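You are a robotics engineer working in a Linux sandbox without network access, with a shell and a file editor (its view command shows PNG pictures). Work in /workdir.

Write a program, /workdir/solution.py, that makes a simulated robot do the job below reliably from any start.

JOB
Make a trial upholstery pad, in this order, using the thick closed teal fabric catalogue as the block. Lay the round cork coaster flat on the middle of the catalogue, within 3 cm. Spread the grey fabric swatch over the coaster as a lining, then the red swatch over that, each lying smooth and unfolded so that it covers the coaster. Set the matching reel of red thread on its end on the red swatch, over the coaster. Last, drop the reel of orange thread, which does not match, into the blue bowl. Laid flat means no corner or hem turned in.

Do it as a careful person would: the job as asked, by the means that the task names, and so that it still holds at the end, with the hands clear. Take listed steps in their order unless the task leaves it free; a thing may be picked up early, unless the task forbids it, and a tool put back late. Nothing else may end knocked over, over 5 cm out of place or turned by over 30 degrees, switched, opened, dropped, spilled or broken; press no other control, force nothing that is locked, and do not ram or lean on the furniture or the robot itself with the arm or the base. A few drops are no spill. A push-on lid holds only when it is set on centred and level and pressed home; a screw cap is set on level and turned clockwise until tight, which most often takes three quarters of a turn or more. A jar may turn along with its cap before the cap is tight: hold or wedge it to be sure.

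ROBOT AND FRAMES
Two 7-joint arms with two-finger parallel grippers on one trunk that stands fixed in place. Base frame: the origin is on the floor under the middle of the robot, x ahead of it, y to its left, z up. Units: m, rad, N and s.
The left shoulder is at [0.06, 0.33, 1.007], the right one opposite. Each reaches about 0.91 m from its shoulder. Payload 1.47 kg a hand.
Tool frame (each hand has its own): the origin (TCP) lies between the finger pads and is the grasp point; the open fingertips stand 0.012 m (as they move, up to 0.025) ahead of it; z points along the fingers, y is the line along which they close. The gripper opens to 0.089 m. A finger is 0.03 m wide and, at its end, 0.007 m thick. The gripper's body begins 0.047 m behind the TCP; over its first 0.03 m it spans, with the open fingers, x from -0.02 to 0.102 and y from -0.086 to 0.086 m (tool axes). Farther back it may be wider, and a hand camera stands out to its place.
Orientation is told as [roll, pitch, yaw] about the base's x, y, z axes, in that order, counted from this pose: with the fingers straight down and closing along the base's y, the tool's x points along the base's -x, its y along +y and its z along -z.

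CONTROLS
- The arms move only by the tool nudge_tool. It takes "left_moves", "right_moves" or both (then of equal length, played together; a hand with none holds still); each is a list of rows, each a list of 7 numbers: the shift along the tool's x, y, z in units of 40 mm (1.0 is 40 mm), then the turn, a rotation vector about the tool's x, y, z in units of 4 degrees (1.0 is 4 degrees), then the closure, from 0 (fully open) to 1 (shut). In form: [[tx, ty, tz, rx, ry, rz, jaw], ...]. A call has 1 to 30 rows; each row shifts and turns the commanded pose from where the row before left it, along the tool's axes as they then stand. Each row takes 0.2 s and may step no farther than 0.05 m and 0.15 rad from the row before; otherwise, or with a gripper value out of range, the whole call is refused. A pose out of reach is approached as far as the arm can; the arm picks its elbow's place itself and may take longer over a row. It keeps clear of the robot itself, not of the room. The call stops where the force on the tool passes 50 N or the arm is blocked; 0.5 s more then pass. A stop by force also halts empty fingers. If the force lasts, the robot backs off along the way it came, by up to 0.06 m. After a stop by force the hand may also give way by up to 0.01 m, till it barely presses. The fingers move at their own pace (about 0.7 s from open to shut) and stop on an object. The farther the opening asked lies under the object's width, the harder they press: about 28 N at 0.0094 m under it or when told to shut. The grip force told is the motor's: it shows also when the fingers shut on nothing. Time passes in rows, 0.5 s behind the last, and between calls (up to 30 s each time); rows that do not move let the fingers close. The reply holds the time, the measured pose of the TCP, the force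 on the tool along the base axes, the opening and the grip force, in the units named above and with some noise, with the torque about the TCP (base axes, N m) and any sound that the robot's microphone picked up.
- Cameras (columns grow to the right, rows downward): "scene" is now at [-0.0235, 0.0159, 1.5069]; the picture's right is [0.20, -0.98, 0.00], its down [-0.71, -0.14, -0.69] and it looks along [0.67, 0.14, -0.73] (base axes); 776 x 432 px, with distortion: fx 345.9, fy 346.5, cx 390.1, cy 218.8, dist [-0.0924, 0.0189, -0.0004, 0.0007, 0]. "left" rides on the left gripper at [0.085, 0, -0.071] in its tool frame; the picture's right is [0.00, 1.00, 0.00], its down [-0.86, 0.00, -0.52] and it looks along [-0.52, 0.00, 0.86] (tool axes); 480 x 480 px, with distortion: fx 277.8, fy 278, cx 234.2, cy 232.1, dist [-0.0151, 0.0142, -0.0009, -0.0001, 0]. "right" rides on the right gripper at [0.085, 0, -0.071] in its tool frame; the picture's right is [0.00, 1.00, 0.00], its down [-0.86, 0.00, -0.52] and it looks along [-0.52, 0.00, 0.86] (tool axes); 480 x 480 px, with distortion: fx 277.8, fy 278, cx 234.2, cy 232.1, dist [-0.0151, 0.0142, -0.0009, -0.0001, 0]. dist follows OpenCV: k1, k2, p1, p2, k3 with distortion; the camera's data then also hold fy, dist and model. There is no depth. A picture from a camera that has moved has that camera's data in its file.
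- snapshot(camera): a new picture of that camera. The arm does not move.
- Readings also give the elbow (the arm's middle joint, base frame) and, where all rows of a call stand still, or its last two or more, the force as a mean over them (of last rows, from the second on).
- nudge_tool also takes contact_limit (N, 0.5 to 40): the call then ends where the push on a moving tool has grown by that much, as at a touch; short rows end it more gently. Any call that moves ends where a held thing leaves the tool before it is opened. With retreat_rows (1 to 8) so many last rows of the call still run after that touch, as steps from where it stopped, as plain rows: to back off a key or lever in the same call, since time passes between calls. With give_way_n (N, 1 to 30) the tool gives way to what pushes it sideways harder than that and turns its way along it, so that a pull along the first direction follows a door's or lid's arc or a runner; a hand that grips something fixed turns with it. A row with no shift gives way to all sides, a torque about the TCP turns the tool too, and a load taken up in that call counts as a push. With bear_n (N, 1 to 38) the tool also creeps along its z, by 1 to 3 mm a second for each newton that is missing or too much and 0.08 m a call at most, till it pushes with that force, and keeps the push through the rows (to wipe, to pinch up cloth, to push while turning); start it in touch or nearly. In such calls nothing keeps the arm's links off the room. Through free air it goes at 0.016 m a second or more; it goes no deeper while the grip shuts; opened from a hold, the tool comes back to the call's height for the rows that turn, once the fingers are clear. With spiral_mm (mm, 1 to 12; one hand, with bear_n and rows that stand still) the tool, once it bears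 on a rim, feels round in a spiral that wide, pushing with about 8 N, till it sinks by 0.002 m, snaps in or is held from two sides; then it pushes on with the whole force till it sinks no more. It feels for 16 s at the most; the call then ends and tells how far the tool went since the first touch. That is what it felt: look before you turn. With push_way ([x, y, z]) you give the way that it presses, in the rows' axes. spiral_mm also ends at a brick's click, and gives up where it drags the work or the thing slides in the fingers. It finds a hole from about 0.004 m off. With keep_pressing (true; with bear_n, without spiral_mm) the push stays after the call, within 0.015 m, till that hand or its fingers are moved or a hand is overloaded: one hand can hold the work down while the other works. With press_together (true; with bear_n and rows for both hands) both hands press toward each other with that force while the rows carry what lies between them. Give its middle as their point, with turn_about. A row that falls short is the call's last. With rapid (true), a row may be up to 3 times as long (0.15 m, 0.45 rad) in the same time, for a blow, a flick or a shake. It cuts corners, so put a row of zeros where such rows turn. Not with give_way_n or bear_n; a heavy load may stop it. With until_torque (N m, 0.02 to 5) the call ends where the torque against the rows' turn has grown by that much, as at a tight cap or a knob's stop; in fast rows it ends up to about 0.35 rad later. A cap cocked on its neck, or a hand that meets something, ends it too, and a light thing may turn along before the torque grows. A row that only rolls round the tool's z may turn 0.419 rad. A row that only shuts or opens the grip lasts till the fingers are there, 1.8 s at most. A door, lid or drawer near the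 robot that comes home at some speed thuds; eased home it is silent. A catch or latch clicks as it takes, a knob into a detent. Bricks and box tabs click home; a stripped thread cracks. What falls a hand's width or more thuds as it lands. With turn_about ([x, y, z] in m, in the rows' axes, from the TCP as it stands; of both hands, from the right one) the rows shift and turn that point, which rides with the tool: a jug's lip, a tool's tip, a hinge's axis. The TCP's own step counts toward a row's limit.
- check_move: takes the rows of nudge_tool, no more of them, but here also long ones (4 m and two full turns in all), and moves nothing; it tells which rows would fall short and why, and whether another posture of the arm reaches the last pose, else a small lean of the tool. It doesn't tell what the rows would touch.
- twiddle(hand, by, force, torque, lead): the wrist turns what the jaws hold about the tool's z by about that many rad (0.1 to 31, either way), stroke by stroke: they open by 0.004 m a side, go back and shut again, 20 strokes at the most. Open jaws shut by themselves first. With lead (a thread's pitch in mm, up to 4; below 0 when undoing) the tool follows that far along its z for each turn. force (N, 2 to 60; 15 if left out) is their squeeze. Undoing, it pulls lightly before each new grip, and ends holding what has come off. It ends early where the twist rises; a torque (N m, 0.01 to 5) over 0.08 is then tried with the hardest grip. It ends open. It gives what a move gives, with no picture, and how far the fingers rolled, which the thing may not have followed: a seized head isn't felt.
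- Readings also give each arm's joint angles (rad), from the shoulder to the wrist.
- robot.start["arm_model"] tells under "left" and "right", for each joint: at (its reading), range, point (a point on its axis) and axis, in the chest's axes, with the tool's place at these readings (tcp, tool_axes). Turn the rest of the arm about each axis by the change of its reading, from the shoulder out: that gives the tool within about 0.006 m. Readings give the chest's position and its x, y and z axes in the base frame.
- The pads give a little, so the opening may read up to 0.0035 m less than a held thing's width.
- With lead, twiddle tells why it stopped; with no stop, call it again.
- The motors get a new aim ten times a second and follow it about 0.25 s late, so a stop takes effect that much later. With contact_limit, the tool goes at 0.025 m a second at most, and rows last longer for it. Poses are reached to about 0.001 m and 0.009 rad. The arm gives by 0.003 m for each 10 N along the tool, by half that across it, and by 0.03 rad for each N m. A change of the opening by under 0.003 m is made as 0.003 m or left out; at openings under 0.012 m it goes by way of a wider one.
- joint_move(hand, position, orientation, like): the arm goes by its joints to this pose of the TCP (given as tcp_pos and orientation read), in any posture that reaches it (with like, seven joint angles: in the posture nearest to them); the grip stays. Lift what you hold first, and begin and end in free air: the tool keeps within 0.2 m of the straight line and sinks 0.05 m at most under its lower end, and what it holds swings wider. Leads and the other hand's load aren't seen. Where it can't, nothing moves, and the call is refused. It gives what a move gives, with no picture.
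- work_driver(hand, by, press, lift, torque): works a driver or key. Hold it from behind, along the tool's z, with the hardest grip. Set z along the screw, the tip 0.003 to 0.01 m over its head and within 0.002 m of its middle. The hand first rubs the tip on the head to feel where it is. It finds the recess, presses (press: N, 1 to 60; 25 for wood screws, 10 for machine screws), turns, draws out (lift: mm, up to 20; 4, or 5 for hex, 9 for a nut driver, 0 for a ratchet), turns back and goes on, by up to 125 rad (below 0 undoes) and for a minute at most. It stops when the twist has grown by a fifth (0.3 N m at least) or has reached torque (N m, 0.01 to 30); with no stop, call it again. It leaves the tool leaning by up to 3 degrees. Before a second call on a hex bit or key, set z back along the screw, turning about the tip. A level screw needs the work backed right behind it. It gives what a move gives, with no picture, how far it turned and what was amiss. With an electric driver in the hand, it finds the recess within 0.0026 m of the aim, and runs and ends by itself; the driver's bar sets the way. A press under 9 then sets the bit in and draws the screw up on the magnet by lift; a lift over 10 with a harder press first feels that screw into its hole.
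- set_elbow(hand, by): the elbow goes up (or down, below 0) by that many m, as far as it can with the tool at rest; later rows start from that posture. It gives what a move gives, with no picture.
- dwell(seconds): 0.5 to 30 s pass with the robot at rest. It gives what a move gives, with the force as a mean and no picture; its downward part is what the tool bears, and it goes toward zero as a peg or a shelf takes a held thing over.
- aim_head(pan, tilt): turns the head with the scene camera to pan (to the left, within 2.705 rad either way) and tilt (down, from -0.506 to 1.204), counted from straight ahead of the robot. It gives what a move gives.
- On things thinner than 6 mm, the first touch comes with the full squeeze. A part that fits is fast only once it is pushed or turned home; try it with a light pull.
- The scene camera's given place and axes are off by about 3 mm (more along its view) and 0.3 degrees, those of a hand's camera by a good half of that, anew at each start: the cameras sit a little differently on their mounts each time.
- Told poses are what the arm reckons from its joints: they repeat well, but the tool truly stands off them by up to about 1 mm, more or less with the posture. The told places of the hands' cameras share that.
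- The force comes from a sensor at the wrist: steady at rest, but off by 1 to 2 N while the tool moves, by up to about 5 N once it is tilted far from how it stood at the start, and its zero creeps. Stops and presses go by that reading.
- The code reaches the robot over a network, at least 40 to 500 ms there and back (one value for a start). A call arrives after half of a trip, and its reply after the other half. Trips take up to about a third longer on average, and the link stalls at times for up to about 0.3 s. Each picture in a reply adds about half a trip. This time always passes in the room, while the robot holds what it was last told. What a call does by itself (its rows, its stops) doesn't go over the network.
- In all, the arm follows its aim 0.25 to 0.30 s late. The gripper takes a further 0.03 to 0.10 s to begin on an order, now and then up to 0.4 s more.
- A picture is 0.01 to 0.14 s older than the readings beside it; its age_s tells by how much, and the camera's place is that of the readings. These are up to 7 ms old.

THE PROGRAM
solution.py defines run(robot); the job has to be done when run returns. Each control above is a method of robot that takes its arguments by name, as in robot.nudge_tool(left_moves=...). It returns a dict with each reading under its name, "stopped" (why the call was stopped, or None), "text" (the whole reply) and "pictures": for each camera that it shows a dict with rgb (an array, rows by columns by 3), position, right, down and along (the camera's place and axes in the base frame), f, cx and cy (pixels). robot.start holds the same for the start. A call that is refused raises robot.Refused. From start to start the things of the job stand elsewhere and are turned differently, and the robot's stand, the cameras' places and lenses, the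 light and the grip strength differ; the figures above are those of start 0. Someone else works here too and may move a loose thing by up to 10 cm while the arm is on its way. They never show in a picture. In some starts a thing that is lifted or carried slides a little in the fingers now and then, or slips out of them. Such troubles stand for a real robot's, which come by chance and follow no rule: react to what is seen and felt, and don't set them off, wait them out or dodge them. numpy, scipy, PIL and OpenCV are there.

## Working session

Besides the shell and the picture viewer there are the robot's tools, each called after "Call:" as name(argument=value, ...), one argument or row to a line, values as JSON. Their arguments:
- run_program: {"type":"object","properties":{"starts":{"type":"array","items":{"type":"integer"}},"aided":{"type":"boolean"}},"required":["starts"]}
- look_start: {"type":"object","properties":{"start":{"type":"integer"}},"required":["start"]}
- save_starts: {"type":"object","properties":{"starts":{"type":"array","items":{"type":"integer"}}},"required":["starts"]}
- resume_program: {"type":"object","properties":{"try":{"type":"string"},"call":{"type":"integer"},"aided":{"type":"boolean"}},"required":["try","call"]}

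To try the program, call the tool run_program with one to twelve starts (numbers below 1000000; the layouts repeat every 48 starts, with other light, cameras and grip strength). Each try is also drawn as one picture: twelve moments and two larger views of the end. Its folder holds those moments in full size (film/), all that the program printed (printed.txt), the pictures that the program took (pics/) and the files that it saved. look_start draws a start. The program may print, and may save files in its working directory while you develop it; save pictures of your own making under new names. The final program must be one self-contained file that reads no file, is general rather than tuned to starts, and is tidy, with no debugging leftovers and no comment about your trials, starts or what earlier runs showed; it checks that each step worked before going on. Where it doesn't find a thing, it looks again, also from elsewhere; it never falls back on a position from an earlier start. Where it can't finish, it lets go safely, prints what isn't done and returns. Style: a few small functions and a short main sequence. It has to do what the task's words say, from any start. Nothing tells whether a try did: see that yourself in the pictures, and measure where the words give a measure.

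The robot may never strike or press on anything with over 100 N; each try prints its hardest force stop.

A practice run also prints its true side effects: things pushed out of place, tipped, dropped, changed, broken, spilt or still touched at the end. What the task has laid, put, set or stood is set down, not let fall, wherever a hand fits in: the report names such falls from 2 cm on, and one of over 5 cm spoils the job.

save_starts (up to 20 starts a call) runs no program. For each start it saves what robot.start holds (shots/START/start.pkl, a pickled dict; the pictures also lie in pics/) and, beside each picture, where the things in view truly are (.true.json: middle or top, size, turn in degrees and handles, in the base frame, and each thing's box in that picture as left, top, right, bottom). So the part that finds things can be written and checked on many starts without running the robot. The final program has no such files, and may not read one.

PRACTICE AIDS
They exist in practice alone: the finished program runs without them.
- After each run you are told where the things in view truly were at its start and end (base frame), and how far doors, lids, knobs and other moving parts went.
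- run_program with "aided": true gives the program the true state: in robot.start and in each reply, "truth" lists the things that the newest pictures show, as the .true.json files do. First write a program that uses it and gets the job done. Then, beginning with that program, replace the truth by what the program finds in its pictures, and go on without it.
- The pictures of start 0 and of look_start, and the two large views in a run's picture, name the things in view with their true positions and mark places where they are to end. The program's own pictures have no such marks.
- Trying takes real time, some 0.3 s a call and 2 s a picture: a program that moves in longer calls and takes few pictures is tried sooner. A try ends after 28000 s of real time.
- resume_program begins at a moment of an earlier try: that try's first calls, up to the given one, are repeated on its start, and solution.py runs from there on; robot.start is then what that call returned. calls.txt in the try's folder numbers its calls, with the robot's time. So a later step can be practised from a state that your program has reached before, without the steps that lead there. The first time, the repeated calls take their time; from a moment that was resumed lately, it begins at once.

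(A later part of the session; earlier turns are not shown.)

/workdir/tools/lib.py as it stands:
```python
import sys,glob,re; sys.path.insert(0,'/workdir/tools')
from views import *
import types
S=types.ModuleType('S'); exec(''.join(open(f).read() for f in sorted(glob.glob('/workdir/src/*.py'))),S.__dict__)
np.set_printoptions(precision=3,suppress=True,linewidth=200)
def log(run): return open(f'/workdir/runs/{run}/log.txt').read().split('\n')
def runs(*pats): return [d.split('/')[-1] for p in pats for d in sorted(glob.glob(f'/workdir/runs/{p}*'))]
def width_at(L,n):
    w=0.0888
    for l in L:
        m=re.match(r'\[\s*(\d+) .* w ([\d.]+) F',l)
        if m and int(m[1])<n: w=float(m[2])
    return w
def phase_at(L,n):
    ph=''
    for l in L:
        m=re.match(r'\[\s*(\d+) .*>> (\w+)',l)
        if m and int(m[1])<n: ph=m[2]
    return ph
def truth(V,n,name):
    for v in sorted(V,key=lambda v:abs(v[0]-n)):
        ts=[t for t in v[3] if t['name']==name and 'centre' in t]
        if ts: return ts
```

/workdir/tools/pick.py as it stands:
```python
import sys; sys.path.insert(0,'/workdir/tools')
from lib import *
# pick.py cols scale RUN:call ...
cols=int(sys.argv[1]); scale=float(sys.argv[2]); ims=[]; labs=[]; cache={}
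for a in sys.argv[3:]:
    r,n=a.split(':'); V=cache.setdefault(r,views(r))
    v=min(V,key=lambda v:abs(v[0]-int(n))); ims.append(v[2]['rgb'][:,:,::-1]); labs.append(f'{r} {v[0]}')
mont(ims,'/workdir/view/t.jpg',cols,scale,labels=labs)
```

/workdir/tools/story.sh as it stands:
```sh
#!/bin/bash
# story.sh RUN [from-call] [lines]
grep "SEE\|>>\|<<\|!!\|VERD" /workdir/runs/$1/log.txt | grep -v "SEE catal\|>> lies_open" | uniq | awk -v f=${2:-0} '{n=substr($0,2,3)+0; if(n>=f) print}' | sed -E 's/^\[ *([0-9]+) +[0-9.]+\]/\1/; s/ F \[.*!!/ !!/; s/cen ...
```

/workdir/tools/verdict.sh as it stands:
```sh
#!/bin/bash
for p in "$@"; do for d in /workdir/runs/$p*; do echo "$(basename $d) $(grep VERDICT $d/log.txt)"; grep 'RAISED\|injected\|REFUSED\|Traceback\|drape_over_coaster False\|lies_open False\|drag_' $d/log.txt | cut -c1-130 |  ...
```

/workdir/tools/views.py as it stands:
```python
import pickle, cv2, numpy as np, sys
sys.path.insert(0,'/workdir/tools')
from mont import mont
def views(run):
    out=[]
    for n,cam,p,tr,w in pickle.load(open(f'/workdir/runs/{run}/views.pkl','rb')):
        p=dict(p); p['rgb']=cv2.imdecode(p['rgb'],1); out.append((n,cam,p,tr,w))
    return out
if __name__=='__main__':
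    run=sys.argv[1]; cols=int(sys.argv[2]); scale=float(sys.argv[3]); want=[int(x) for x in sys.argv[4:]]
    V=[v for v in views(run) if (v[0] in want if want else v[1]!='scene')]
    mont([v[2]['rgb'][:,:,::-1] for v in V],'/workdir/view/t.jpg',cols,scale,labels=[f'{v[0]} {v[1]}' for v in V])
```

```bash
cd /workdir && tools/verdict.sh 036; sed -E 's/ q \[.*\] el [0-9.]+//; s/array//' runs/036_start41/log.txt | cut -c1-220 | sed -n '1,75p'
```

```text
036_start1 [150  315.7] VERDICT GOOD coaster 4 | margin 8 open 1.0 top 0.789 | margin 8 open 1.0 top 0.791 | reel 2 tilt 1 | bowl 2 | setbacks 0 slips 0 drapes 4 pinches 2
036_start22 [321  625.9] VERDICT BAD coaster 6 | margin -3 open 1.0 top 0.786 | margin 6 open 0.98 top 0.793 | reel 178 tilt 180 | bowl 393 | setbacks 4 slips 2 drapes 6 pinches 3
      [ 29   56.2] << RAISED push_coaster Setback('the fingers came down on something')
      [ 35   66.6] >> drag_coaster 
      [121  254.3] << drape_over_coaster False
      [178  372.8] << RAISED carry_reel Setback('stopped in row 14 (right hand): the held thing left the tool; the commanded pose is now
      [192  395.8] << RAISED carry_reel Setback('stopped in row 7 (right hand): the held thing left the tool; the commanded pose is now 
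      [317  618.8] << RAISED persist Trouble('the red reel does not come to its place')
036_start24 [173  318.6] VERDICT GOOD coaster 4 | margin 6 open 1.0 top 0.788 | margin 8 open 1.0 top 0.792 | reel 2 tilt 0 | bowl 2 | setbacks 2 slips 0 drapes 3 pinches 2
      [138  258.6] << RAISED grasp Setback('the reel was missed')
      [138  258.6] << RAISED take_reel Setback('the reel was missed')
036_start25 [160  291.6] VERDICT GOOD coaster 5 | margin 8 open 1.0 top 0.788 | margin 10 open 1.0 top 0.793 | reel 4 tilt 0 | bowl 2 | setbacks 0 slips 0 drapes 4 pinches 2
036_start34 [147  263.9] VERDICT GOOD coaster 4 | margin 9 open 1.0 top 0.79 | margin 9 open 1.0 top 0.793 | reel 4 tilt 0 | bowl 3 | setbacks 0 slips 0 drapes 4 pinches 2
036_start38 [151  306.1] VERDICT GOOD coaster 4 | margin 11 open 1.0 top 0.789 | margin 11 open 1.0 top 0.792 | reel 5 tilt 0 | bowl 4 | setbacks 0 slips 0 drapes 3 pinches 2
036_start40 [210  419.7] VERDICT GOOD coaster 4 | margin 12 open 1.0 top 0.788 | margin 9 open 1.0 top 0.793 | reel 3 tilt 0 | bowl 1 | setbacks 0 slips 0 drapes 7 pinches 4
036_start41 [118  258.2] VERDICT BAD coaster 672 | reel 891 tilt 0 | bowl 134 | setbacks 1 slips 0 drapes 0 pinches 0
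      [114  248.8] << RAISED persist Trouble('the coaster cannot be made out')
036_start8 [164  331.1] VERDICT GOOD coaster 11 | margin 11 open 0.99 top 0.789 | margin 8 open 1.0 top 0.791 | reel 2 tilt 0 | bowl 2 | setbacks 0 slips 0 drapes 4 pinches 2
036_start9 [150  276.3] VERDICT GOOD coaster 9 | margin 8 open 1.0 top 0.787 | margin 10 open 1.0 top 0.792 | reel 1 tilt 0 | bowl 1 | setbacks 0 slips 0 drapes 3 pinches 2
[  1    3.8]   joint l [0.206 0.68  1.08 ] w 0.0888 F [ 0.6  0.4 -0.1]  
[  2    8.0]   joint r [ 0.172 -0.693  1.08 ] w 0.0888 F [-0.5  0.4  0.2]  
[  4    9.6] SEE catalogue 0.93 ok [ 0.546 -0.053  0.75 ] -85 err [ 2. -4.] centre=[0.544, -0.049, 0.764] tilt=0
[  4    9.6] SEE catalogue 0.93 ok [ 0.546 -0.053  0.75 ] -85 err [ 2. -4.] centre=[0.544, -0.049, 0.764] tilt=0
[  4    9.6] SEE coaster 0.72 ok [0.559 0.277 0.75 ] -3 err [-7. -6.] centre=[0.566, 0.283, 0.753] tilt=0
[  4    9.6] SEE coaster 0.72 ok [0.559 0.277 0.75 ] -3 err [-7. -6.] centre=[0.566, 0.283, 0.753] tilt=0
[  4    9.6] SEE grey swatch 0.91 ok [0.747 0.037 0.75 ] 1 err [ 1. -2.] centre=[0.746, 0.039, 0.751] lies_open=1.0 top_z=0.752
[  4    9.6] SEE grey swatch 0.91 ok [0.747 0.037 0.75 ] 1 err [ 1. -2.] centre=[0.746, 0.039, 0.751] lies_open=1.0 top_z=0.752
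[  4    9.6] SEE red swatch 0.74 ok [ 0.747 -0.124  0.75 ] -2 err [ 1. -3.] centre=[0.746, -0.121, 0.751] lies_open=1.0 top_z=0.752
[  4    9.6] SEE red swatch 0.74 ok [ 0.747 -0.124  0.75 ] -2 err [ 1. -3.] centre=[0.746, -0.121, 0.751] lies_open=1.0 top_z=0.752
[  4    9.6] SEE red reel 0.55 ok [ 0.427 -0.473  0.75 ] -3 err [ 4. -8.] centre=[0.423, -0.465, 0.771] tilt=0
[  4    9.6] SEE red reel 0.55 ok [ 0.427 -0.473  0.75 ] -3 err [ 4. -8.] centre=[0.423, -0.465, 0.771] tilt=0
[  4    9.6] SEE orange reel 0.76 ok [ 0.545 -0.275  0.75 ] -3 err [ 3. -7.] centre=[0.542, -0.268, 0.771] tilt=0
[  4    9.6] SEE orange reel 0.76 ok [ 0.545 -0.275  0.75 ] -3 err [ 3. -7.] centre=[0.542, -0.268, 0.771] tilt=0
[  4    9.6] SEE bowl 0.89 ok [ 0.559 -0.479  0.75 ] -3 err [ 2. -5.] centre=[0.557, -0.474, 0.793] tilt=0
[  4    9.6] SEE bowl 0.89 ok [ 0.559 -0.479  0.75 ] -3 err [ 2. -5.] centre=[0.557, -0.474, 0.793] tilt=0
[  4    9.6] >> persist coaster
[  5   16.0]   joint l [0.358 0.093 1.08 ] w 0.0888 F [ 0.6 -0.4 -0.1]  
[  6   17.9]   nudge l [0.453 0.019 0.997] w 0.0888 F [ 0.9 -1.2 -0.8]  
[  7   17.9] SEE catalogue 0.89 ok [ 0.544 -0.051  0.75 ] -85 err [ 0. -2.] centre=[0.544, -0.049, 0.764] tilt=0
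[  7   17.9] SEE catalogue 0.89 ok [ 0.544 -0.051  0.75 ] -85 err [ 0. -2.] centre=[0.544, -0.049, 0.764] tilt=0
[  8   22.1]   nudge l [0.408 0.392 1.082] w 0.0888 F [ 0.2 -0.7 -0.2]  
[  9   22.1] SEE table corner 0.96 ok [0.392 0.468 0.75 ] 0 
[ 10   25.1]   nudge l [0.425 0.405 0.96 ] w 0.0888 F [ 0.3 -0.4  0.1]  
[ 11   25.1] SEE table corner 0.91 ok [0.392 0.468 0.75 ] 0 
[ 12   28.2]   nudge l [0.482 0.284 0.922] w 0.0888 F [ 0.6 -0.5 -0.1]  
[ 13   28.2] SEE coaster 0.95 ok [0.565 0.281 0.75 ] -3 err [-1. -2.] centre=[0.566, 0.283, 0.753] tilt=0
[ 13   28.2] SEE coaster 0.95 ok [0.565 0.281 0.75 ] -3 err [-1. -2.] centre=[0.566, 0.283, 0.753] tilt=0
[ 13   28.2] >> push_coaster 
[ 14   32.2]   nudge l [0.597 0.224 0.814] w 0.0595 F [0.8 0.1 0.2]  
[ 15   35.0]   nudge l [0.597 0.224 0.775] w 0.0595 F [-0.1  0.   0.2] {'contact_limit': 4, 'T': ([-0.01, -0.01,  0.  ])} 
[ 16   41.3]   nudge l [0.498 0.401 0.774] w 0.0595 F [ 0.1 -0.3 -0.3]  
[ 17   42.6]   nudge l [0.5   0.397 0.774] w 0.0595 F [ 0.   0.  -0.2]  !! heard: thud
[ 18   45.1]   nudge l [0.5   0.397 0.874] w 0.0595 F [-0.2 -0.1 -0.1]  
[ 19   49.0]   nudge l [0.452 0.024 0.997] w 0.0595 F [ 0.1 -1.1 -0.2]  
[ 20   49.0] SEE catalogue 0.89 ok [ 0.544 -0.052  0.75 ] -85 err [ 0. -3.] centre=[0.544, -0.049, 0.764] tilt=0
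[ 20   49.0] SEE catalogue 0.89 ok [ 0.544 -0.052  0.75 ] -85 err [ 0. -3.] centre=[0.544, -0.049, 0.764] tilt=0
[ 21   53.5]   nudge l [0.409 0.432 0.927] w 0.0595 F [ 0.2 -0.7 -0.2]  
[ 22   53.5] SEE coaster 0.12 NO [0.448 0.493 0.75 ] -3 err [ -73. -130.] centre=[0.521, 0.623, 0.003] tilt=0
[ 23   57.0]   nudge l [0.425 0.437 1.08 ] w 0.0595 F [ 0.2 -0.3 -0.1]  
[ 24   59.6]   joint l [0.207 0.681 1.079] w 0.0595 F [ 0.3  0.1 -0.1]  
[ 26   61.1] SEE coaster 0.57 ok [ 1.178 -0.039  0.75 ] -3 err [ 657. -662.] centre=[0.521, 0.623, 0.003] tilt=0
[ 26   61.1] SEE coaster 0.57 ok [ 1.178 -0.039  0.75 ] -3 err [ 657. -662.] centre=[0.521, 0.623, 0.003] tilt=0
[ 27   64.9]   joint l [0.438 0.287 1.08 ] w 0.0595 F [ 0.5 -0.6  0.2]  
[ 28   66.3]   nudge l [0.472 0.283 1.076] w 0.0595 F [ 0.3 -0.6  0.1]  
[ 29   66.3] SEE coaster 0.20 NO [0.427 0.027 0.75 ] -3 err [ -94. -596.] centre=[0.521, 0.623, 0.003] tilt=0
[ 30   69.1]   nudge l [0.594 0.202 1.065] w 0.0595 F [ 0.7 -1.4  0.5]  
[ 31   69.1] SEE coaster 0.26 ok [ 0.845 -0.116  0.75 ] -3 err [ 324. -739.] centre=[0.521, 0.623, 0.003] tilt=0
[ 31   69.1] SEE coaster 0.26 NO [ 0.845 -0.116  0.75 ] -3 err [ 324. -739.] centre=[0.521, 0.623, 0.003] tilt=0
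[ 32   73.7]   joint l [0.208 0.68  1.081] w 0.0595 F [0.  0.1 0.1]  
[ 33   77.0]   joint r [ 0.372 -0.113  1.08 ] w 0.0888 F [-0.6 -0.7  0.1]  
[ 34   78.5]   nudge r [ 0.415 -0.083  1.074] w 0.0888 F [-0.3 -0.8  0.3]  
[ 35   78.5] SEE coaster 0.21 NO [ 0.703 -0.223  0.75 ] -3 err [ 182. -846.] centre=[0.521, 0.623, 0.003] tilt=0
[ 36   82.3]   nudge r [ 0.583 -0.182  1.066] w 0.0888 F [-0.4 -0.8 -0.1]  
[ 37   82.3] SEE coaster 0.40 ok [ 0.722 -0.358  0.75 ] -3 err [ 201. -981.] centre=[0.521, 0.623, 0.003] tilt=0
[ 37   82.3] SEE coaster 0.40 NO [ 0.722 -0.358  0.75 ] -3 err [ 201. -981.] centre=[0.521, 0.623, 0.003] tilt=0
[ 38   86.3]   nudge r [ 0.422 -0.325  1.081] w 0.0888 F [-0.7 -0.2  0. ]  
[ 39   86.3] SEE coaster 0.22 NO [ 0.423 -0.491  0.75 ] -3 err [  -98. -1114.] centre=[0.521, 0.623, 0.003] tilt=0
[ 40   89.5]   nudge r [ 0.474 -0.491  1.072] w 0.0888 F [-1.  -0.1  0.1]  
[ 41   89.5] SEE coaster 0.45 ok [ 0.731 -0.352  0.75 ] -3 err [ 210. -975.] centre=[0.521, 0.623, 0.003] tilt=0
[ 41   89.5] SEE coaster 0.45 ok [ 0.731 -0.352  0.75 ] -3 err [ 210. -975.] centre=[0.521, 0.623, 0.003] tilt=0
[ 42   93.3]   joint r [ 0.173 -0.693  1.08 ] w 0.0888 F [-1.2 -0.1  0.2]  
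[ 43   97.5]   joint l [0.327 0.059 1.08 ] w 0.0595 F [ 0.  -0.6  0.2]  
[ 44  101.0]   nudge l [ 0.626 -0.245  0.907] w 0.0595 F [ 0.9 -1.8 -0.7]  
[ 45  101.0] SEE coaster 0.29 ok [ 0.727 -0.359  0.75 ] -3 err [ 206. -982.] centre=[0.521, 0.623, 0.003] tilt=0
[ 45  101.0] SEE coaster 0.29 NO [ 0.727 -0.359  0.75 ] -3 err [ 206. -982.] centre=[0.521, 0.623, 0.003] tilt=0
[ 46  105.4]   nudge l [0.327 0.06  1.079] w 0.0595 F [-0.1 -0.8  0. ]  
[ 47  109.0]   joint l [0.207 0.68  1.08 ] w 0.0595 F [ 0.1 -0.5  0.7]  
[ 49  110.5] SEE coaster 0.57 ok [ 1.178 -0.039  0.75 ] -3 err [ 657. -662.] centre=[0.521, 0.623, 0.003] tilt=0
[ 49  110.5] SEE coaster 0.57 ok [ 1.178 -0.039  0.75 ] -3 err [ 657. -662.] centre=[0.521, 0.623, 0.003] tilt=0
[ 50  114.4]   joint l [0.438 0.287 1.08 ] w 0.0595 F [ 0.  -0.8  0.3]  
[ 51  115.8]   nudge l [0.473 0.283 1.076] w 0.0595 F [ 0.2 -1.4 -0.5]  
[ 52  115.8] SEE coaster 0.20 NO [0.427 0.026 0.75 ] -3 err [ -94. -597.] centre=[0.521, 0.623, 0.003] tilt=0
[ 53  118.8]   nudge l [0.594 0.202 1.064] w 0.0595 F [ 0.2 -1.5 -0.2]  
[ 54  118.8] SEE coaster 0.26 ok [ 0.846 -0.116  0.75 ] -3 err [ 325. -739.] centre=[0.521, 0.623, 0.003] tilt=0
```

```bash
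cd /workdir && tools/story.sh 036_start22 40 150
```

```text
43 SEE coaster 0.95 ok [0.473 0.354 0.75 ] 4 err [-2. -0.] [0.475, 0.354, 0.753] tilt=0
43 >> push_coaster 
52 SEE coaster 0.94 ok [0.479 0.546 0.75 ] 4 err [-2. -2.] [0.481, 0.548, 0.753] tilt=0
52 >> scoop_coaster 
58 << scoop_coaster True
61 >> set_coaster_down 
72 SEE coaster 0.93 ok [0.502 0.152 0.778] 4 err [-1.  0.] [0.503, 0.152, 0.781] tilt=0
72 >> persist grey swatch
76 SEE grey swatch 0.92 ok [0.745 0.139 0.75 ] 1 err [-1. -0.] [0.746, 0.139, 0.751] o1.0 t0.752
76 << lies_open True
76 >> reach_for_hem 
82 SEE grey swatch 0.56 ok [0.747 0.141 0.75 ] 0 err [-1.  2.] [0.748, 0.139, 0.751] o1.0 t0.752
82 >> pinch_up 
84 >> drape_over_coaster 
86 >> drape 
89 SEE grey swatch 0.73 ok [0.52  0.146 0.778] 275 err [7. 1.] [0.513, 0.145, 0.785] o0.98 t0.794
90 >> drape 
93 SEE grey swatch 0.78 ok [0.501 0.159 0.778] 280 err [4. 1.] [0.497, 0.158, 0.783] o1.0 t0.79
93 << drape_over_coaster True
93 >> release_and_pat 
105 SEE grey swatch 0.79 ok [0.496 0.16  0.778] 12 err [ 0. -0.] [0.496, 0.16, 0.783] o1.0 t0.787
105 << lies_open True
105 >> persist red swatch
109 SEE red swatch 0.79 ok [ 0.743 -0.021  0.75 ] -3 err [-3. -0.] [0.746, -0.021, 0.751] o1.0 t0.752
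109 << lies_open True
109 >> reach_for_hem 
113 SEE red swatch 0.52 ok [ 0.746 -0.025  0.75 ] -3 err [-1. -3.] [0.747, -0.022, 0.751] o1.0 t0.752
113 >> pinch_up 
115 >> drape_over_coaster 
117 >> drape 
120 SEE red swatch 0.48 NO [0.488 0.122 0.778] 430 err [ -5. -24.] [0.493, 0.146, 0.799] o0.67 t0.833
121 << drape_over_coaster False
121 >> put_back 
121 >> drape 
123 >> release_and_pat 
129 >> persist grey swatch
133 SEE grey swatch 0.79 ok [0.496 0.16  0.778] 13 err [ 0. -1.] [0.496, 0.161, 0.783] o1.0 t0.787
133 << lies_open True
137 SEE red swatch 0.73 ok [ 0.742 -0.021  0.75 ] 11 err [-3. -0.] [0.745, -0.021, 0.752] o1.0 t0.757
137 << lies_open True
137 >> reach_for_hem 
143 SEE red swatch 0.52 ok [ 0.742 -0.017  0.75 ] 12 err [-4.  5.] [0.746, -0.022, 0.752] o1.0 t0.757
143 >> pinch_up 
145 >> drape_over_coaster 
147 >> drape 
150 SEE red swatch 0.72 ok [0.507 0.158 0.778] 275 err [-2.  2.] [0.509, 0.156, 0.789] o0.87 t0.802
151 >> drape 
154 SEE red swatch 0.72 ok [0.502 0.158 0.778] 276 err [-2.  3.] [0.504, 0.155, 0.789] o0.87 t0.802
154 << drape_over_coaster True
154 >> release_and_pat 
166 SEE red swatch 0.74 ok [0.501 0.155 0.778] 6 err [-2.  1.] [0.503, 0.154, 0.786] o0.98 t0.793
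166 << lies_open True
166 >> persist red reel
171 SEE red reel 0.00 NO [0.501 0.173 0.786] 0 err [ 54. 278.] [0.447, -0.105, 0.771] tilt=0
171 >> take_reel 
173 SEE red reel 0.84 ok [ 0.642 -0.175  0.75 ] 0 err [-1.  0.] [0.643, -0.175, 0.771] tilt=0
173 >> grasp 
177 << grip lean 40 twist 0 w 0.0271 top [0. 0. 1.]
177 >> carry_reel 
178   nudge r [ 0.588 -0.049  0.84 ] w 0.0 !! stopped in row 14 (right hand): the held thing left the tool; the commanded pose is now t
178 << RAISED carry_reel Setback('stopped in row 14 (right hand): the held thing left the tool; the commanded pose is now the measured 
182 SEE red reel 0.00 NO [0.502 0.176 0.786] 0 err [-64. 236.] [0.566, -0.06, 0.764] tilt=90
182 >> take_reel 
184 SEE red reel 0.11 NO [ 0.556 -0.059  0.75 ] 0 err [-10.   1.] [0.566, -0.06, 0.764] tilt=90
184 SEE red reel 0.59 ok [ 0.567 -0.059  0.75 ] -29 err [1. 1.] [0.566, -0.06, 0.764] tilt=90
184 SEE red reel 0.11 NO [ 0.556 -0.059  0.75 ] 0 err [-10.   1.] [0.566, -0.06, 0.764] tilt=90
184 >> take_toppled_reel 
184 >> upper_end 
187 >> grasp 
191 << grip lean 55 twist -58 w 0.0271 top [-0.876  0.482 -0.   ]
191 >> carry_reel 
192   nudge r [ 0.555 -0.046  0.837] w 0.0 !! stopped in row 7 (right hand): the held thing left the tool; the commanded pose is now th
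192 << RAISED carry_reel Setback('stopped in row 7 (right hand): the held thing left the tool; the commanded pose is now the measured o
198 SEE red reel 0.00 NO [0.493 0.175 0.786] 0 err [-21. 207.] [0.514, -0.032, 0.771] tilt=180
198 >> take_reel 
200 SEE red reel 0.10 NO [ 0.521 -0.046  0.75 ] 0 err [  7. -14.] [0.514, -0.032, 0.771] tilt=180
200 SEE red reel 0.00 NO [0.517 0.03  0.75 ] -5 err [ 3. 62.] [0.514, -0.032, 0.771] tilt=180
204 SEE red reel 0.36 ok [ 0.518 -0.03   0.75 ] 4 err [4. 2.] [0.514, -0.032, 0.771] tilt=180
207 SEE red reel 0.05 NO [0.476 0.15  0.786] 0 err [-38. 182.] [0.514, -0.032, 0.771] tilt=180
207 >> take_reel 
209 SEE red reel 0.07 NO [ 0.526 -0.043  0.75 ] 0 err [ 12. -11.] [0.514, -0.032, 0.771] tilt=180
209 SEE red reel 0.00 NO [0.545 0.059 0.75 ] -74 err [31. 91.] [0.514, -0.032, 0.771] tilt=180
213 SEE red reel 0.36 ok [ 0.518 -0.03   0.75 ] 4 err [4. 2.] [0.514, -0.032, 0.771] tilt=180
216 SEE red reel 0.05 NO [0.476 0.148 0.786] 0 err [-38. 180.] [0.514, -0.032, 0.771] tilt=180
216 >> take_reel 
218 SEE red reel 0.05 NO [ 0.5   -0.038  0.75 ] 0 err [-14.  -6.] [0.514, -0.032, 0.771] tilt=180
218 SEE red reel 0.00 NO [0.551 0.059 0.75 ] -77 err [37. 91.] [0.514, -0.032, 0.771] tilt=180
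222 SEE red reel 0.36 ok [ 0.518 -0.03   0.75 ] 4 err [4. 2.] [0.514, -0.032, 0.771] tilt=180
225 SEE red reel 0.06 NO [0.476 0.15  0.786] 0 err [-38. 182.] [0.514, -0.032, 0.771] tilt=180
225 >> take_reel 
227 SEE red reel 0.07 NO [ 0.524 -0.044  0.75 ] 0 err [ 10. -12.] [0.514, -0.032, 0.771] tilt=180
227 SEE red reel 0.00 NO [0.55  0.059 0.75 ] -62 err [36. 91.] [0.514, -0.032, 0.771] tilt=180
231 SEE red reel 0.36 ok [ 0.518 -0.03   0.75 ] 4 err [4. 2.] [0.514, -0.032, 0.771] tilt=180
234 SEE red reel 0.04 NO [0.476 0.15  0.786] 0 err [-38. 182.] [0.514, -0.032, 0.771] tilt=180
234 >> take_reel 
236 SEE red reel 0.07 NO [ 0.526 -0.044  0.75 ] 0 err [ 12. -12.] [0.514, -0.032, 0.771] tilt=180
236 SEE red reel 0.00 NO [0.551 0.058 0.75 ] 5 err [37. 90.] [0.514, -0.032, 0.771] tilt=180
240 SEE red reel 0.36 ok [ 0.518 -0.03   0.75 ] 4 err [4. 2.] [0.514, -0.032, 0.771] tilt=180
243 SEE red reel 0.05 NO [0.476 0.148 0.786] 0 err [-38. 180.] [0.514, -0.032, 0.771] tilt=180
243 >> take_reel 
245 SEE red reel 0.07 NO [ 0.526 -0.044  0.75 ] 0 err [ 12. -12.] [0.514, -0.032, 0.771] tilt=180
245 SEE red reel 0.00 NO [0.551 0.061 0.75 ] 11 err [37. 93.] [0.514, -0.032, 0.771] tilt=180
249 SEE red reel 0.36 ok [ 0.518 -0.03   0.75 ] 4 err [4. 2.] [0.514, -0.032, 0.771] tilt=180
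252 SEE red reel 0.05 NO [0.476 0.15  0.786] 0 err [-38. 182.] [0.514, -0.032, 0.771] tilt=180
252 >> take_reel 
254 SEE red reel 0.07 NO [ 0.526 -0.044  0.75 ] 0 err [ 12. -12.] [0.514, -0.032, 0.771] tilt=180
254 SEE red reel 0.00 NO [0.547 0.069 0.75 ] -62 err [ 33. 101.] [0.514, -0.032, 0.771] tilt=180
258 SEE red reel 0.36 ok [ 0.518 -0.031  0.75 ] 4 err [4. 1.] [0.514, -0.032, 0.771] tilt=180
261 SEE red reel 0.06 NO [0.476 0.15  0.786] 0 err [-38. 182.] [0.514, -0.032, 0.771] tilt=180
261 >> take_reel 
263 SEE red reel 0.07 NO [ 0.526 -0.043  0.75 ] 0 err [ 12. -11.] [0.514, -0.032, 0.771] tilt=180
263 SEE red reel 0.00 NO [0.554 0.064 0.75 ] -3 err [40. 96.] [0.514, -0.032, 0.771] tilt=180
267 SEE red reel 0.36 ok [ 0.518 -0.03   0.75 ] 4 err [4. 2.] [0.514, -0.032, 0.771] tilt=180
270 SEE red reel 0.05 NO [0.476 0.148 0.786] 0 err [-38. 180.] [0.514, -0.032, 0.771] tilt=180
270 >> take_reel 
272 SEE red reel 0.06 NO [ 0.526 -0.044  0.75 ] 0 err [ 12. -12.] [0.514, -0.032, 0.771] tilt=180
272 SEE red reel 0.00 NO [0.547 0.064 0.75 ] 0 err [33. 96.] [0.514, -0.032, 0.771] tilt=180
276 SEE red reel 0.36 ok [ 0.518 -0.03   0.75 ] 4 err [4. 2.] [0.514, -0.032, 0.771] tilt=180
279 SEE red reel 0.06 NO [0.476 0.15  0.786] 0 err [-38. 182.] [0.514, -0.032, 0.771] tilt=180
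279 >> take_reel 
281 SEE red reel 0.07 NO [ 0.526 -0.044  0.75 ] 0 err [ 12. -12.] [0.514, -0.032, 0.771] tilt=180
281 SEE red reel 0.00 NO [0.547 0.067 0.75 ] -75 err [33. 99.] [0.514, -0.032, 0.771] tilt=180
285 SEE red reel 0.36 ok [ 0.518 -0.03   0.75 ] 4 err [4. 2.] [0.514, -0.032, 0.771] tilt=180
288 SEE red reel 0.06 NO [0.476 0.148 0.786] 0 err [-38. 180.] [0.514, -0.032, 0.771] tilt=180
288 >> take_reel 
290 SEE red reel 0.07 NO [ 0.524 -0.044  0.75 ] 0 err [ 10. -12.] [0.514, -0.032, 0.771] tilt=180
290 SEE red reel 0.00 NO [0.551 0.063 0.75 ] -74 err [37. 95.] [0.514, -0.032, 0.771] tilt=180
294 SEE red reel 0.36 ok [ 0.518 -0.03   0.75 ] 4 err [4. 2.] [0.514, -0.032, 0.771] tilt=180
297 SEE red reel 0.05 NO [0.476 0.15  0.786] 0 err [-38. 182.] [0.514, -0.032, 0.771] tilt=180
297 >> take_reel 
299 SEE red reel 0.07 NO [ 0.525 -0.044  0.75 ] 0 err [ 11. -12.] [0.514, -0.032, 0.771] tilt=180
299 SEE red reel 0.00 NO [0.553 0.064 0.75 ] 3 err [39. 96.] [0.514, -0.032, 0.771] tilt=180
303 SEE red reel 0.35 ok [ 0.518 -0.03   0.75 ] 4 err [4. 2.] [0.514, -0.032, 0.771] tilt=180
306 SEE red reel 0.05 NO [0.476 0.15  0.786] 0 err [-38. 182.] [0.514, -0.032, 0.771] tilt=180
306 >> take_reel 
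308 SEE red reel 0.06 NO [ 0.526 -0.044  0.75 ] 0 err [ 12. -12.] [0.514, -0.032, 0.771] tilt=180
308 SEE red reel 0.00 NO [0.553 0.067 0.75 ] 8 err [39. 99.] [0.514, -0.032, 0.771] tilt=180
312 SEE red reel 0.36 ok [ 0.518 -0.03   0.75 ] 4 err [4. 2.] [0.514, -0.032, 0.771] tilt=180
315 SEE red reel 0.12 NO [0.474 0.148 0.786] 0 err [-40. 180.] [0.514, -0.032, 0.771] tilt=180
315 >> take_reel 
317 SEE red reel 0.07 NO [ 0.524 -0.044  0.75 ] 0 err [ 10. -12.] [0.514, -0.032, 0.771] tilt=180
317 SEE red reel 0.00 NO [0.551 0.064 0.75 ] 59 err [37. 96.] [0.514, -0.032, 0.771] tilt=180
317 << RAISED persist Trouble('the red reel does not come to its place')
321 VERDICT BAD coaster 6 | margin -3 open 1.0 top 0.786 | margin 6 open 0.98 top 0.793 | reel 178 tilt 180 | bowl 393 | setbacks 4 sli
```

View /workdir/runs/036_start41/film.png

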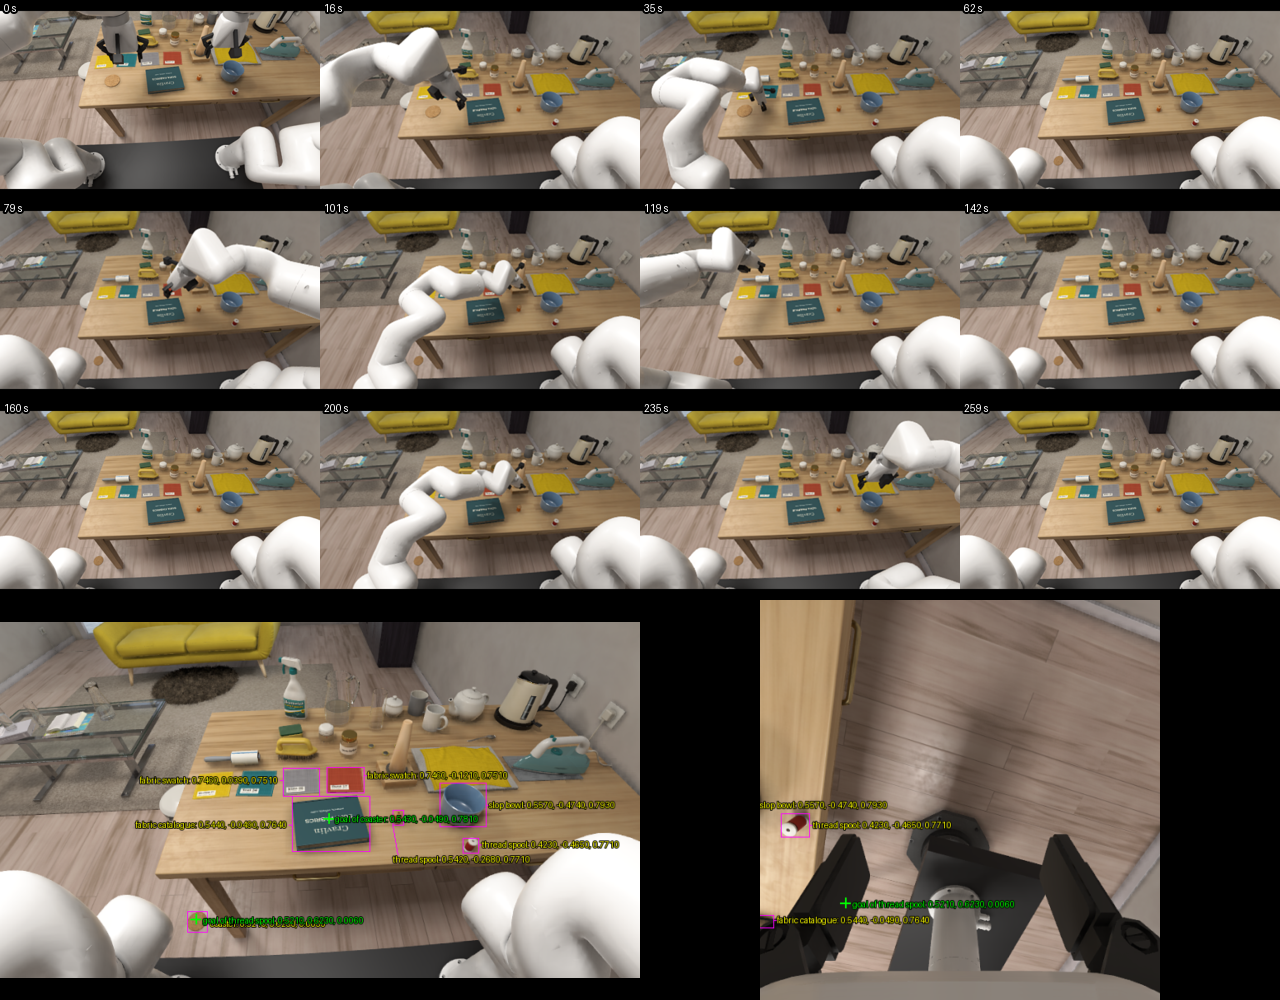

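```bash
cd /workdir && ls runs/036_start41 runs/036_start41/film; sed -n 10,20p runs/036_start41/calls.txt | cut -c1-200; grep -A12 '>> push_coaster' runs/029_start41/log.txt | sed -E 's/ q \[.*\] el [0-9.]+//; s/array//' | cut -c1-170 | head -14; grep 'SEE table corner' runs/0[23]*_start41/log.txt; grep 'SEE coaster' runs/029_start41/log.txt | head
```

```text
runs/036_start41:
calls.txt
film
film.png
log.txt
pics
printed.txt
solution.py
views.pkl

runs/036_start41/film:
00_0s.png
01_16s.png
02_35s.png
03_62s.png
04_79s.png
05_101s.png
06_119s.png
07_142s.png
08_160s.png
09_200s.png
10_235s.png
11_259s.png
10 25.1 s nudge_tool
11 25.6 s snapshot
12 28.2 s nudge_tool
13 28.8 s snapshot
14 32.2 s nudge_tool
15 35.0 s nudge_tool
16 41.3 s nudge_tool
17 42.6 s nudge_tool
18 45.1 s nudge_tool
19 49.0 s nudge_tool
20 49.5 s snapshot
[ 13   29.1] >> push_coaster 
[ 14   33.1]   nudge l [0.598 0.225 0.813] w 0.0595 F [0.1 0.  0.1]  
[ 15   35.9]   nudge l [0.598 0.225 0.774] w 0.0595 F [ 0.1 -0.5 -0.1] {'contact_limit': 4} 
[ 16   42.2]   nudge l [0.499 0.399 0.774] w 0.06 F [ 0.  -0.1  0.3]  
[ 17   43.4]   nudge l [0.501 0.395 0.773] w 0.0595 F [0.3 0.  0. ]  
[ 18   45.1]   nudge l [0.501 0.395 0.874] w 0.0595 F [-0.3 -0.1  0.3]  
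[ 19   48.2]   nudge l [0.454 0.021 0.998] w 0.0595 F [ 0.4 -0.3  0. ]  
[ 20   48.2] SEE catalogue 0.89 ok [ 0.544 -0.051  0.75 ] -85 err [ 0. -2.] centre=[0.544, -0.049, 0.764] tilt=0
[ 20   48.2] SEE catalogue 0.89 ok [ 0.544 -0.051  0.75 ] -85 err [ 0. -2.] centre=[0.544, -0.049, 0.764] tilt=0
[ 21   52.8]   nudge l [0.409 0.43  0.927] w 0.0595 F [ 0.1 -0.2  0. ]  
[ 22   52.8] SEE coaster 0.93 ok [0.474 0.445 0.75 ] -3 err [ 1. -2.] centre=[0.473, 0.447, 0.753] tilt=0
[ 22   52.8] SEE coaster 0.93 ok [0.474 0.445 0.75 ] -3 err [ 1. -2.] centre=[0.473, 0.447, 0.753] tilt=0
[ 22   52.8] >> scoop_coaster 
runs/029_start41/log.txt:[  9   22.3] SEE table corner 0.96 ok [0.392 0.468 0.75 ] 0 
runs/029_start41/log.txt:[ 11   25.7] SEE table corner 0.91 ok [0.392 0.468 0.75 ] 0 
runs/036_start41/log.txt:[  9   22.1] SEE table corner 0.96 ok [0.392 0.468 0.75 ] 0 
runs/036_start41/log.txt:[ 11   25.1] SEE table corner 0.91 ok [0.392 0.468 0.75 ] 0 
[  4    9.6] SEE coaster 0.73 ok [0.558 0.275 0.75 ] -3 err [-8. -8.] centre=[0.566, 0.283, 0.753] tilt=0
[  4    9.6] SEE coaster 0.73 ok [0.558 0.275 0.75 ] -3 err [-8. -8.] centre=[0.566, 0.283, 0.753] tilt=0
[ 13   29.1] SEE coaster 0.95 ok [0.566 0.281 0.75 ] -3 err [ 0. -2.] centre=[0.566, 0.283, 0.753] tilt=0
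[ 13   29.1] SEE coaster 0.95 ok [0.566 0.281 0.75 ] -3 err [ 0. -2.] centre=[0.566, 0.283, 0.753] tilt=0
[ 22   52.8] SEE coaster 0.93 ok [0.474 0.445 0.75 ] -3 err [ 1. -2.] centre=[0.473, 0.447, 0.753] tilt=0
[ 22   52.8] SEE coaster 0.93 ok [0.474 0.445 0.75 ] -3 err [ 1. -2.] centre=[0.473, 0.447, 0.753] tilt=0
[ 43  101.9] SEE coaster 0.96 ok [ 0.545 -0.054  0.778] -3 err [-1. -2.] centre=[0.546, -0.052, 0.781] tilt=0
[ 43  101.9] SEE coaster 0.96 ok [ 0.545 -0.054  0.778] -3 err [-1. -2.] centre=[0.546, -0.052, 0.781] tilt=0
```

```bash
cd /workdir && python3 - <<'P'
import cv2, numpy as np
a=cv2.imread('runs/036_start41/film/01_16s.png'); b=cv2.imread('runs/036_start41/film/02_35s.png'); print(a.shape)
h,w=a.shape[:2]
cr=lambda i: cv2.resize(i[int(h*.4):int(h*.75),int(w*.2):int(w*.5)],None,fx=4,fy=4,interpolation=cv2.INTER_CUBIC)
cv2.imwrite('view/t.jpg',np.hstack([cr(a),cr(b)]))
P
```

```text
(400, 640, 3)
```

View /workdir/view/t.jpg

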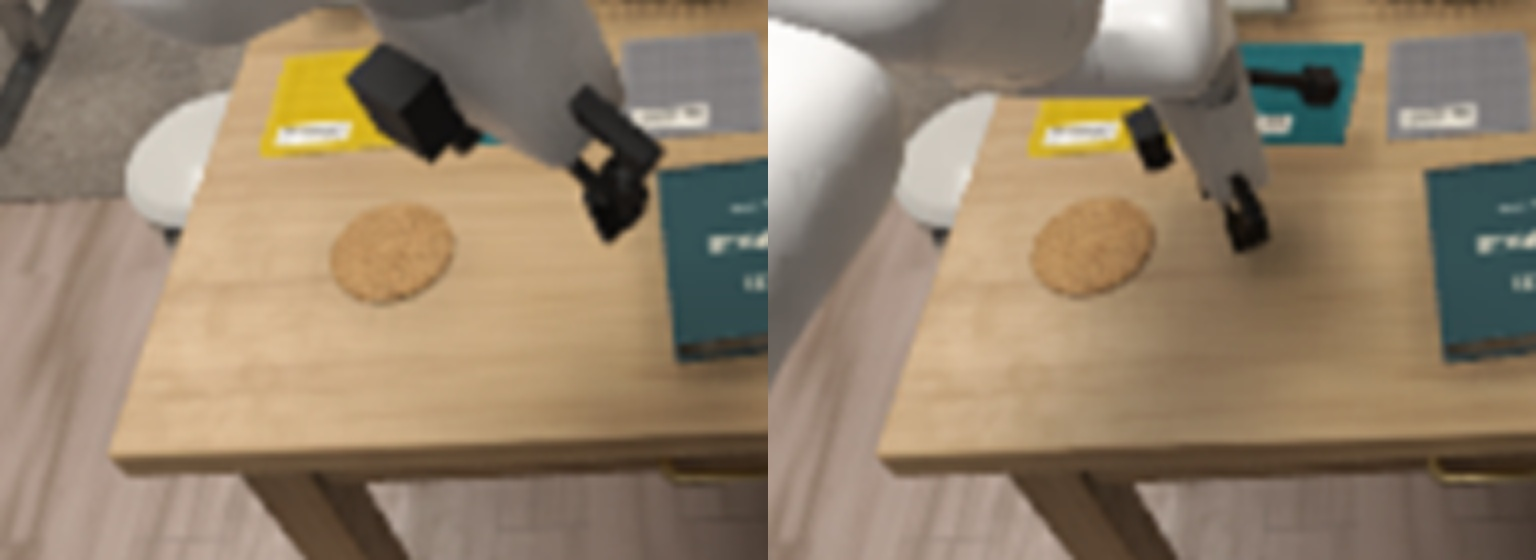

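```bash
cd /workdir && python3 tools/pick.py 4 0.9 036_start22:89 036_start22:105 036_start22:120 036_start22:166 036_start22:184 036_start22:200 036_start22:209 036_start24:134; python3 - <<'P'
import sys; sys.path.insert(0,'/workdir/tools')
from lib import *
for run in ['036_start22','036_start8','036_start9']:
    L=log(run); last=None
    for v in views(run):
        c=[t for t in v[3] if t['name']=='coaster']
        if c:
            p=c[0].get('centre',c[0].get('top'))[:2]
            if p!=last: print(run,v[0],phase_at(L,v[0]),p)
            last=p
P
tools/story.sh 036_start24 128 22
```

```text
036_start22 4  [0.474, 0.394]
036_start22 33 push_coaster [0.469, 0.327]
036_start22 41 drag_coaster [0.475, 0.354]
036_start22 50 push_coaster [0.481, 0.548]
036_start22 60 scoop_coaster [0.508, 0.144]
036_start22 70 set_coaster_down [0.503, 0.152]
036_start22 103 release_and_pat [0.505, 0.146]
036_start8 4  [0.705, 0.432]
036_start8 20 push_coaster [0.65, 0.5]
036_start8 30 scoop_coaster [0.649, 0.129]
036_start8 40 set_coaster_down [0.645, 0.134]
036_start9 4  [0.472, 0.295]
036_start9 20 push_coaster [0.494, 0.501]
036_start9 31 scoop_coaster [0.494, 0.011]
036_start9 41 set_coaster_down [0.49, 0.019]
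128 SEE red reel 0.81 ok [ 0.486 -0.076  0.786] 0 err [-2.  1.] [0.488, -0.077, 0.808] tilt=0
128 >> persist orange reel
130 SEE bowl 0.93 ok [ 0.462 -0.556  0.75 ] -9 err [-1.  2.] [0.463, -0.558, 0.793] tilt=0
130 >> take_reel 
134 SEE orange reel 0.93 ok [ 0.416 -0.381  0.75 ] 0 err [0. 2.] [0.416, -0.383, 0.771] tilt=0
134 >> grasp 
138 << RAISED grasp Setback('the reel was missed')
138 << RAISED take_reel Setback('the reel was missed')
144 SEE bowl 0.93 ok [ 0.462 -0.556  0.75 ] -9 err [-1.  2.] [0.463, -0.558, 0.793] tilt=0
144 >> take_reel 
146 SEE orange reel 0.53 NO [ 0.436 -0.419  0.75 ] 0 err [-12.  14.] [0.448, -0.433, 0.771] tilt=0
146 SEE orange reel 0.14 NO [ 0.446 -0.433  0.75 ] -88 err [-2. -0.] [0.448, -0.433, 0.771] tilt=0
150 SEE orange reel 0.79 ok [ 0.438 -0.433  0.75 ] -9 err [-10.   0.] [0.448, -0.433, 0.771] tilt=0
153 SEE bowl 0.93 ok [ 0.462 -0.556  0.75 ] -9 err [-1.  2.] [0.463, -0.558, 0.793] tilt=0
153 >> take_reel 
155 SEE orange reel 0.94 ok [ 0.448 -0.432  0.75 ] 0 err [0. 1.] [0.448, -0.433, 0.771] tilt=0
155 >> grasp 
159 << grip lean 40 twist -30 w 0.0274 top [0. 0. 1.]
159 >> carry_reel 
161 SEE bowl 0.58 ok [ 0.462 -0.556  0.75 ] -9 err [-1.  2.] [0.463, -0.558, 0.793] tilt=0
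169 SEE bowl 0.82 ok [ 0.462 -0.555  0.75 ] -9 err [-1.  3.] [0.463, -0.558, 0.793] tilt=0
173 VERDICT GOOD coaster 4 | margin 6 open 1.0 top 0.788 | margin 8 open 1.0 top 0.792 | reel 2 tilt 0 | bowl 2 | setbacks 2 slips 0 dr
```

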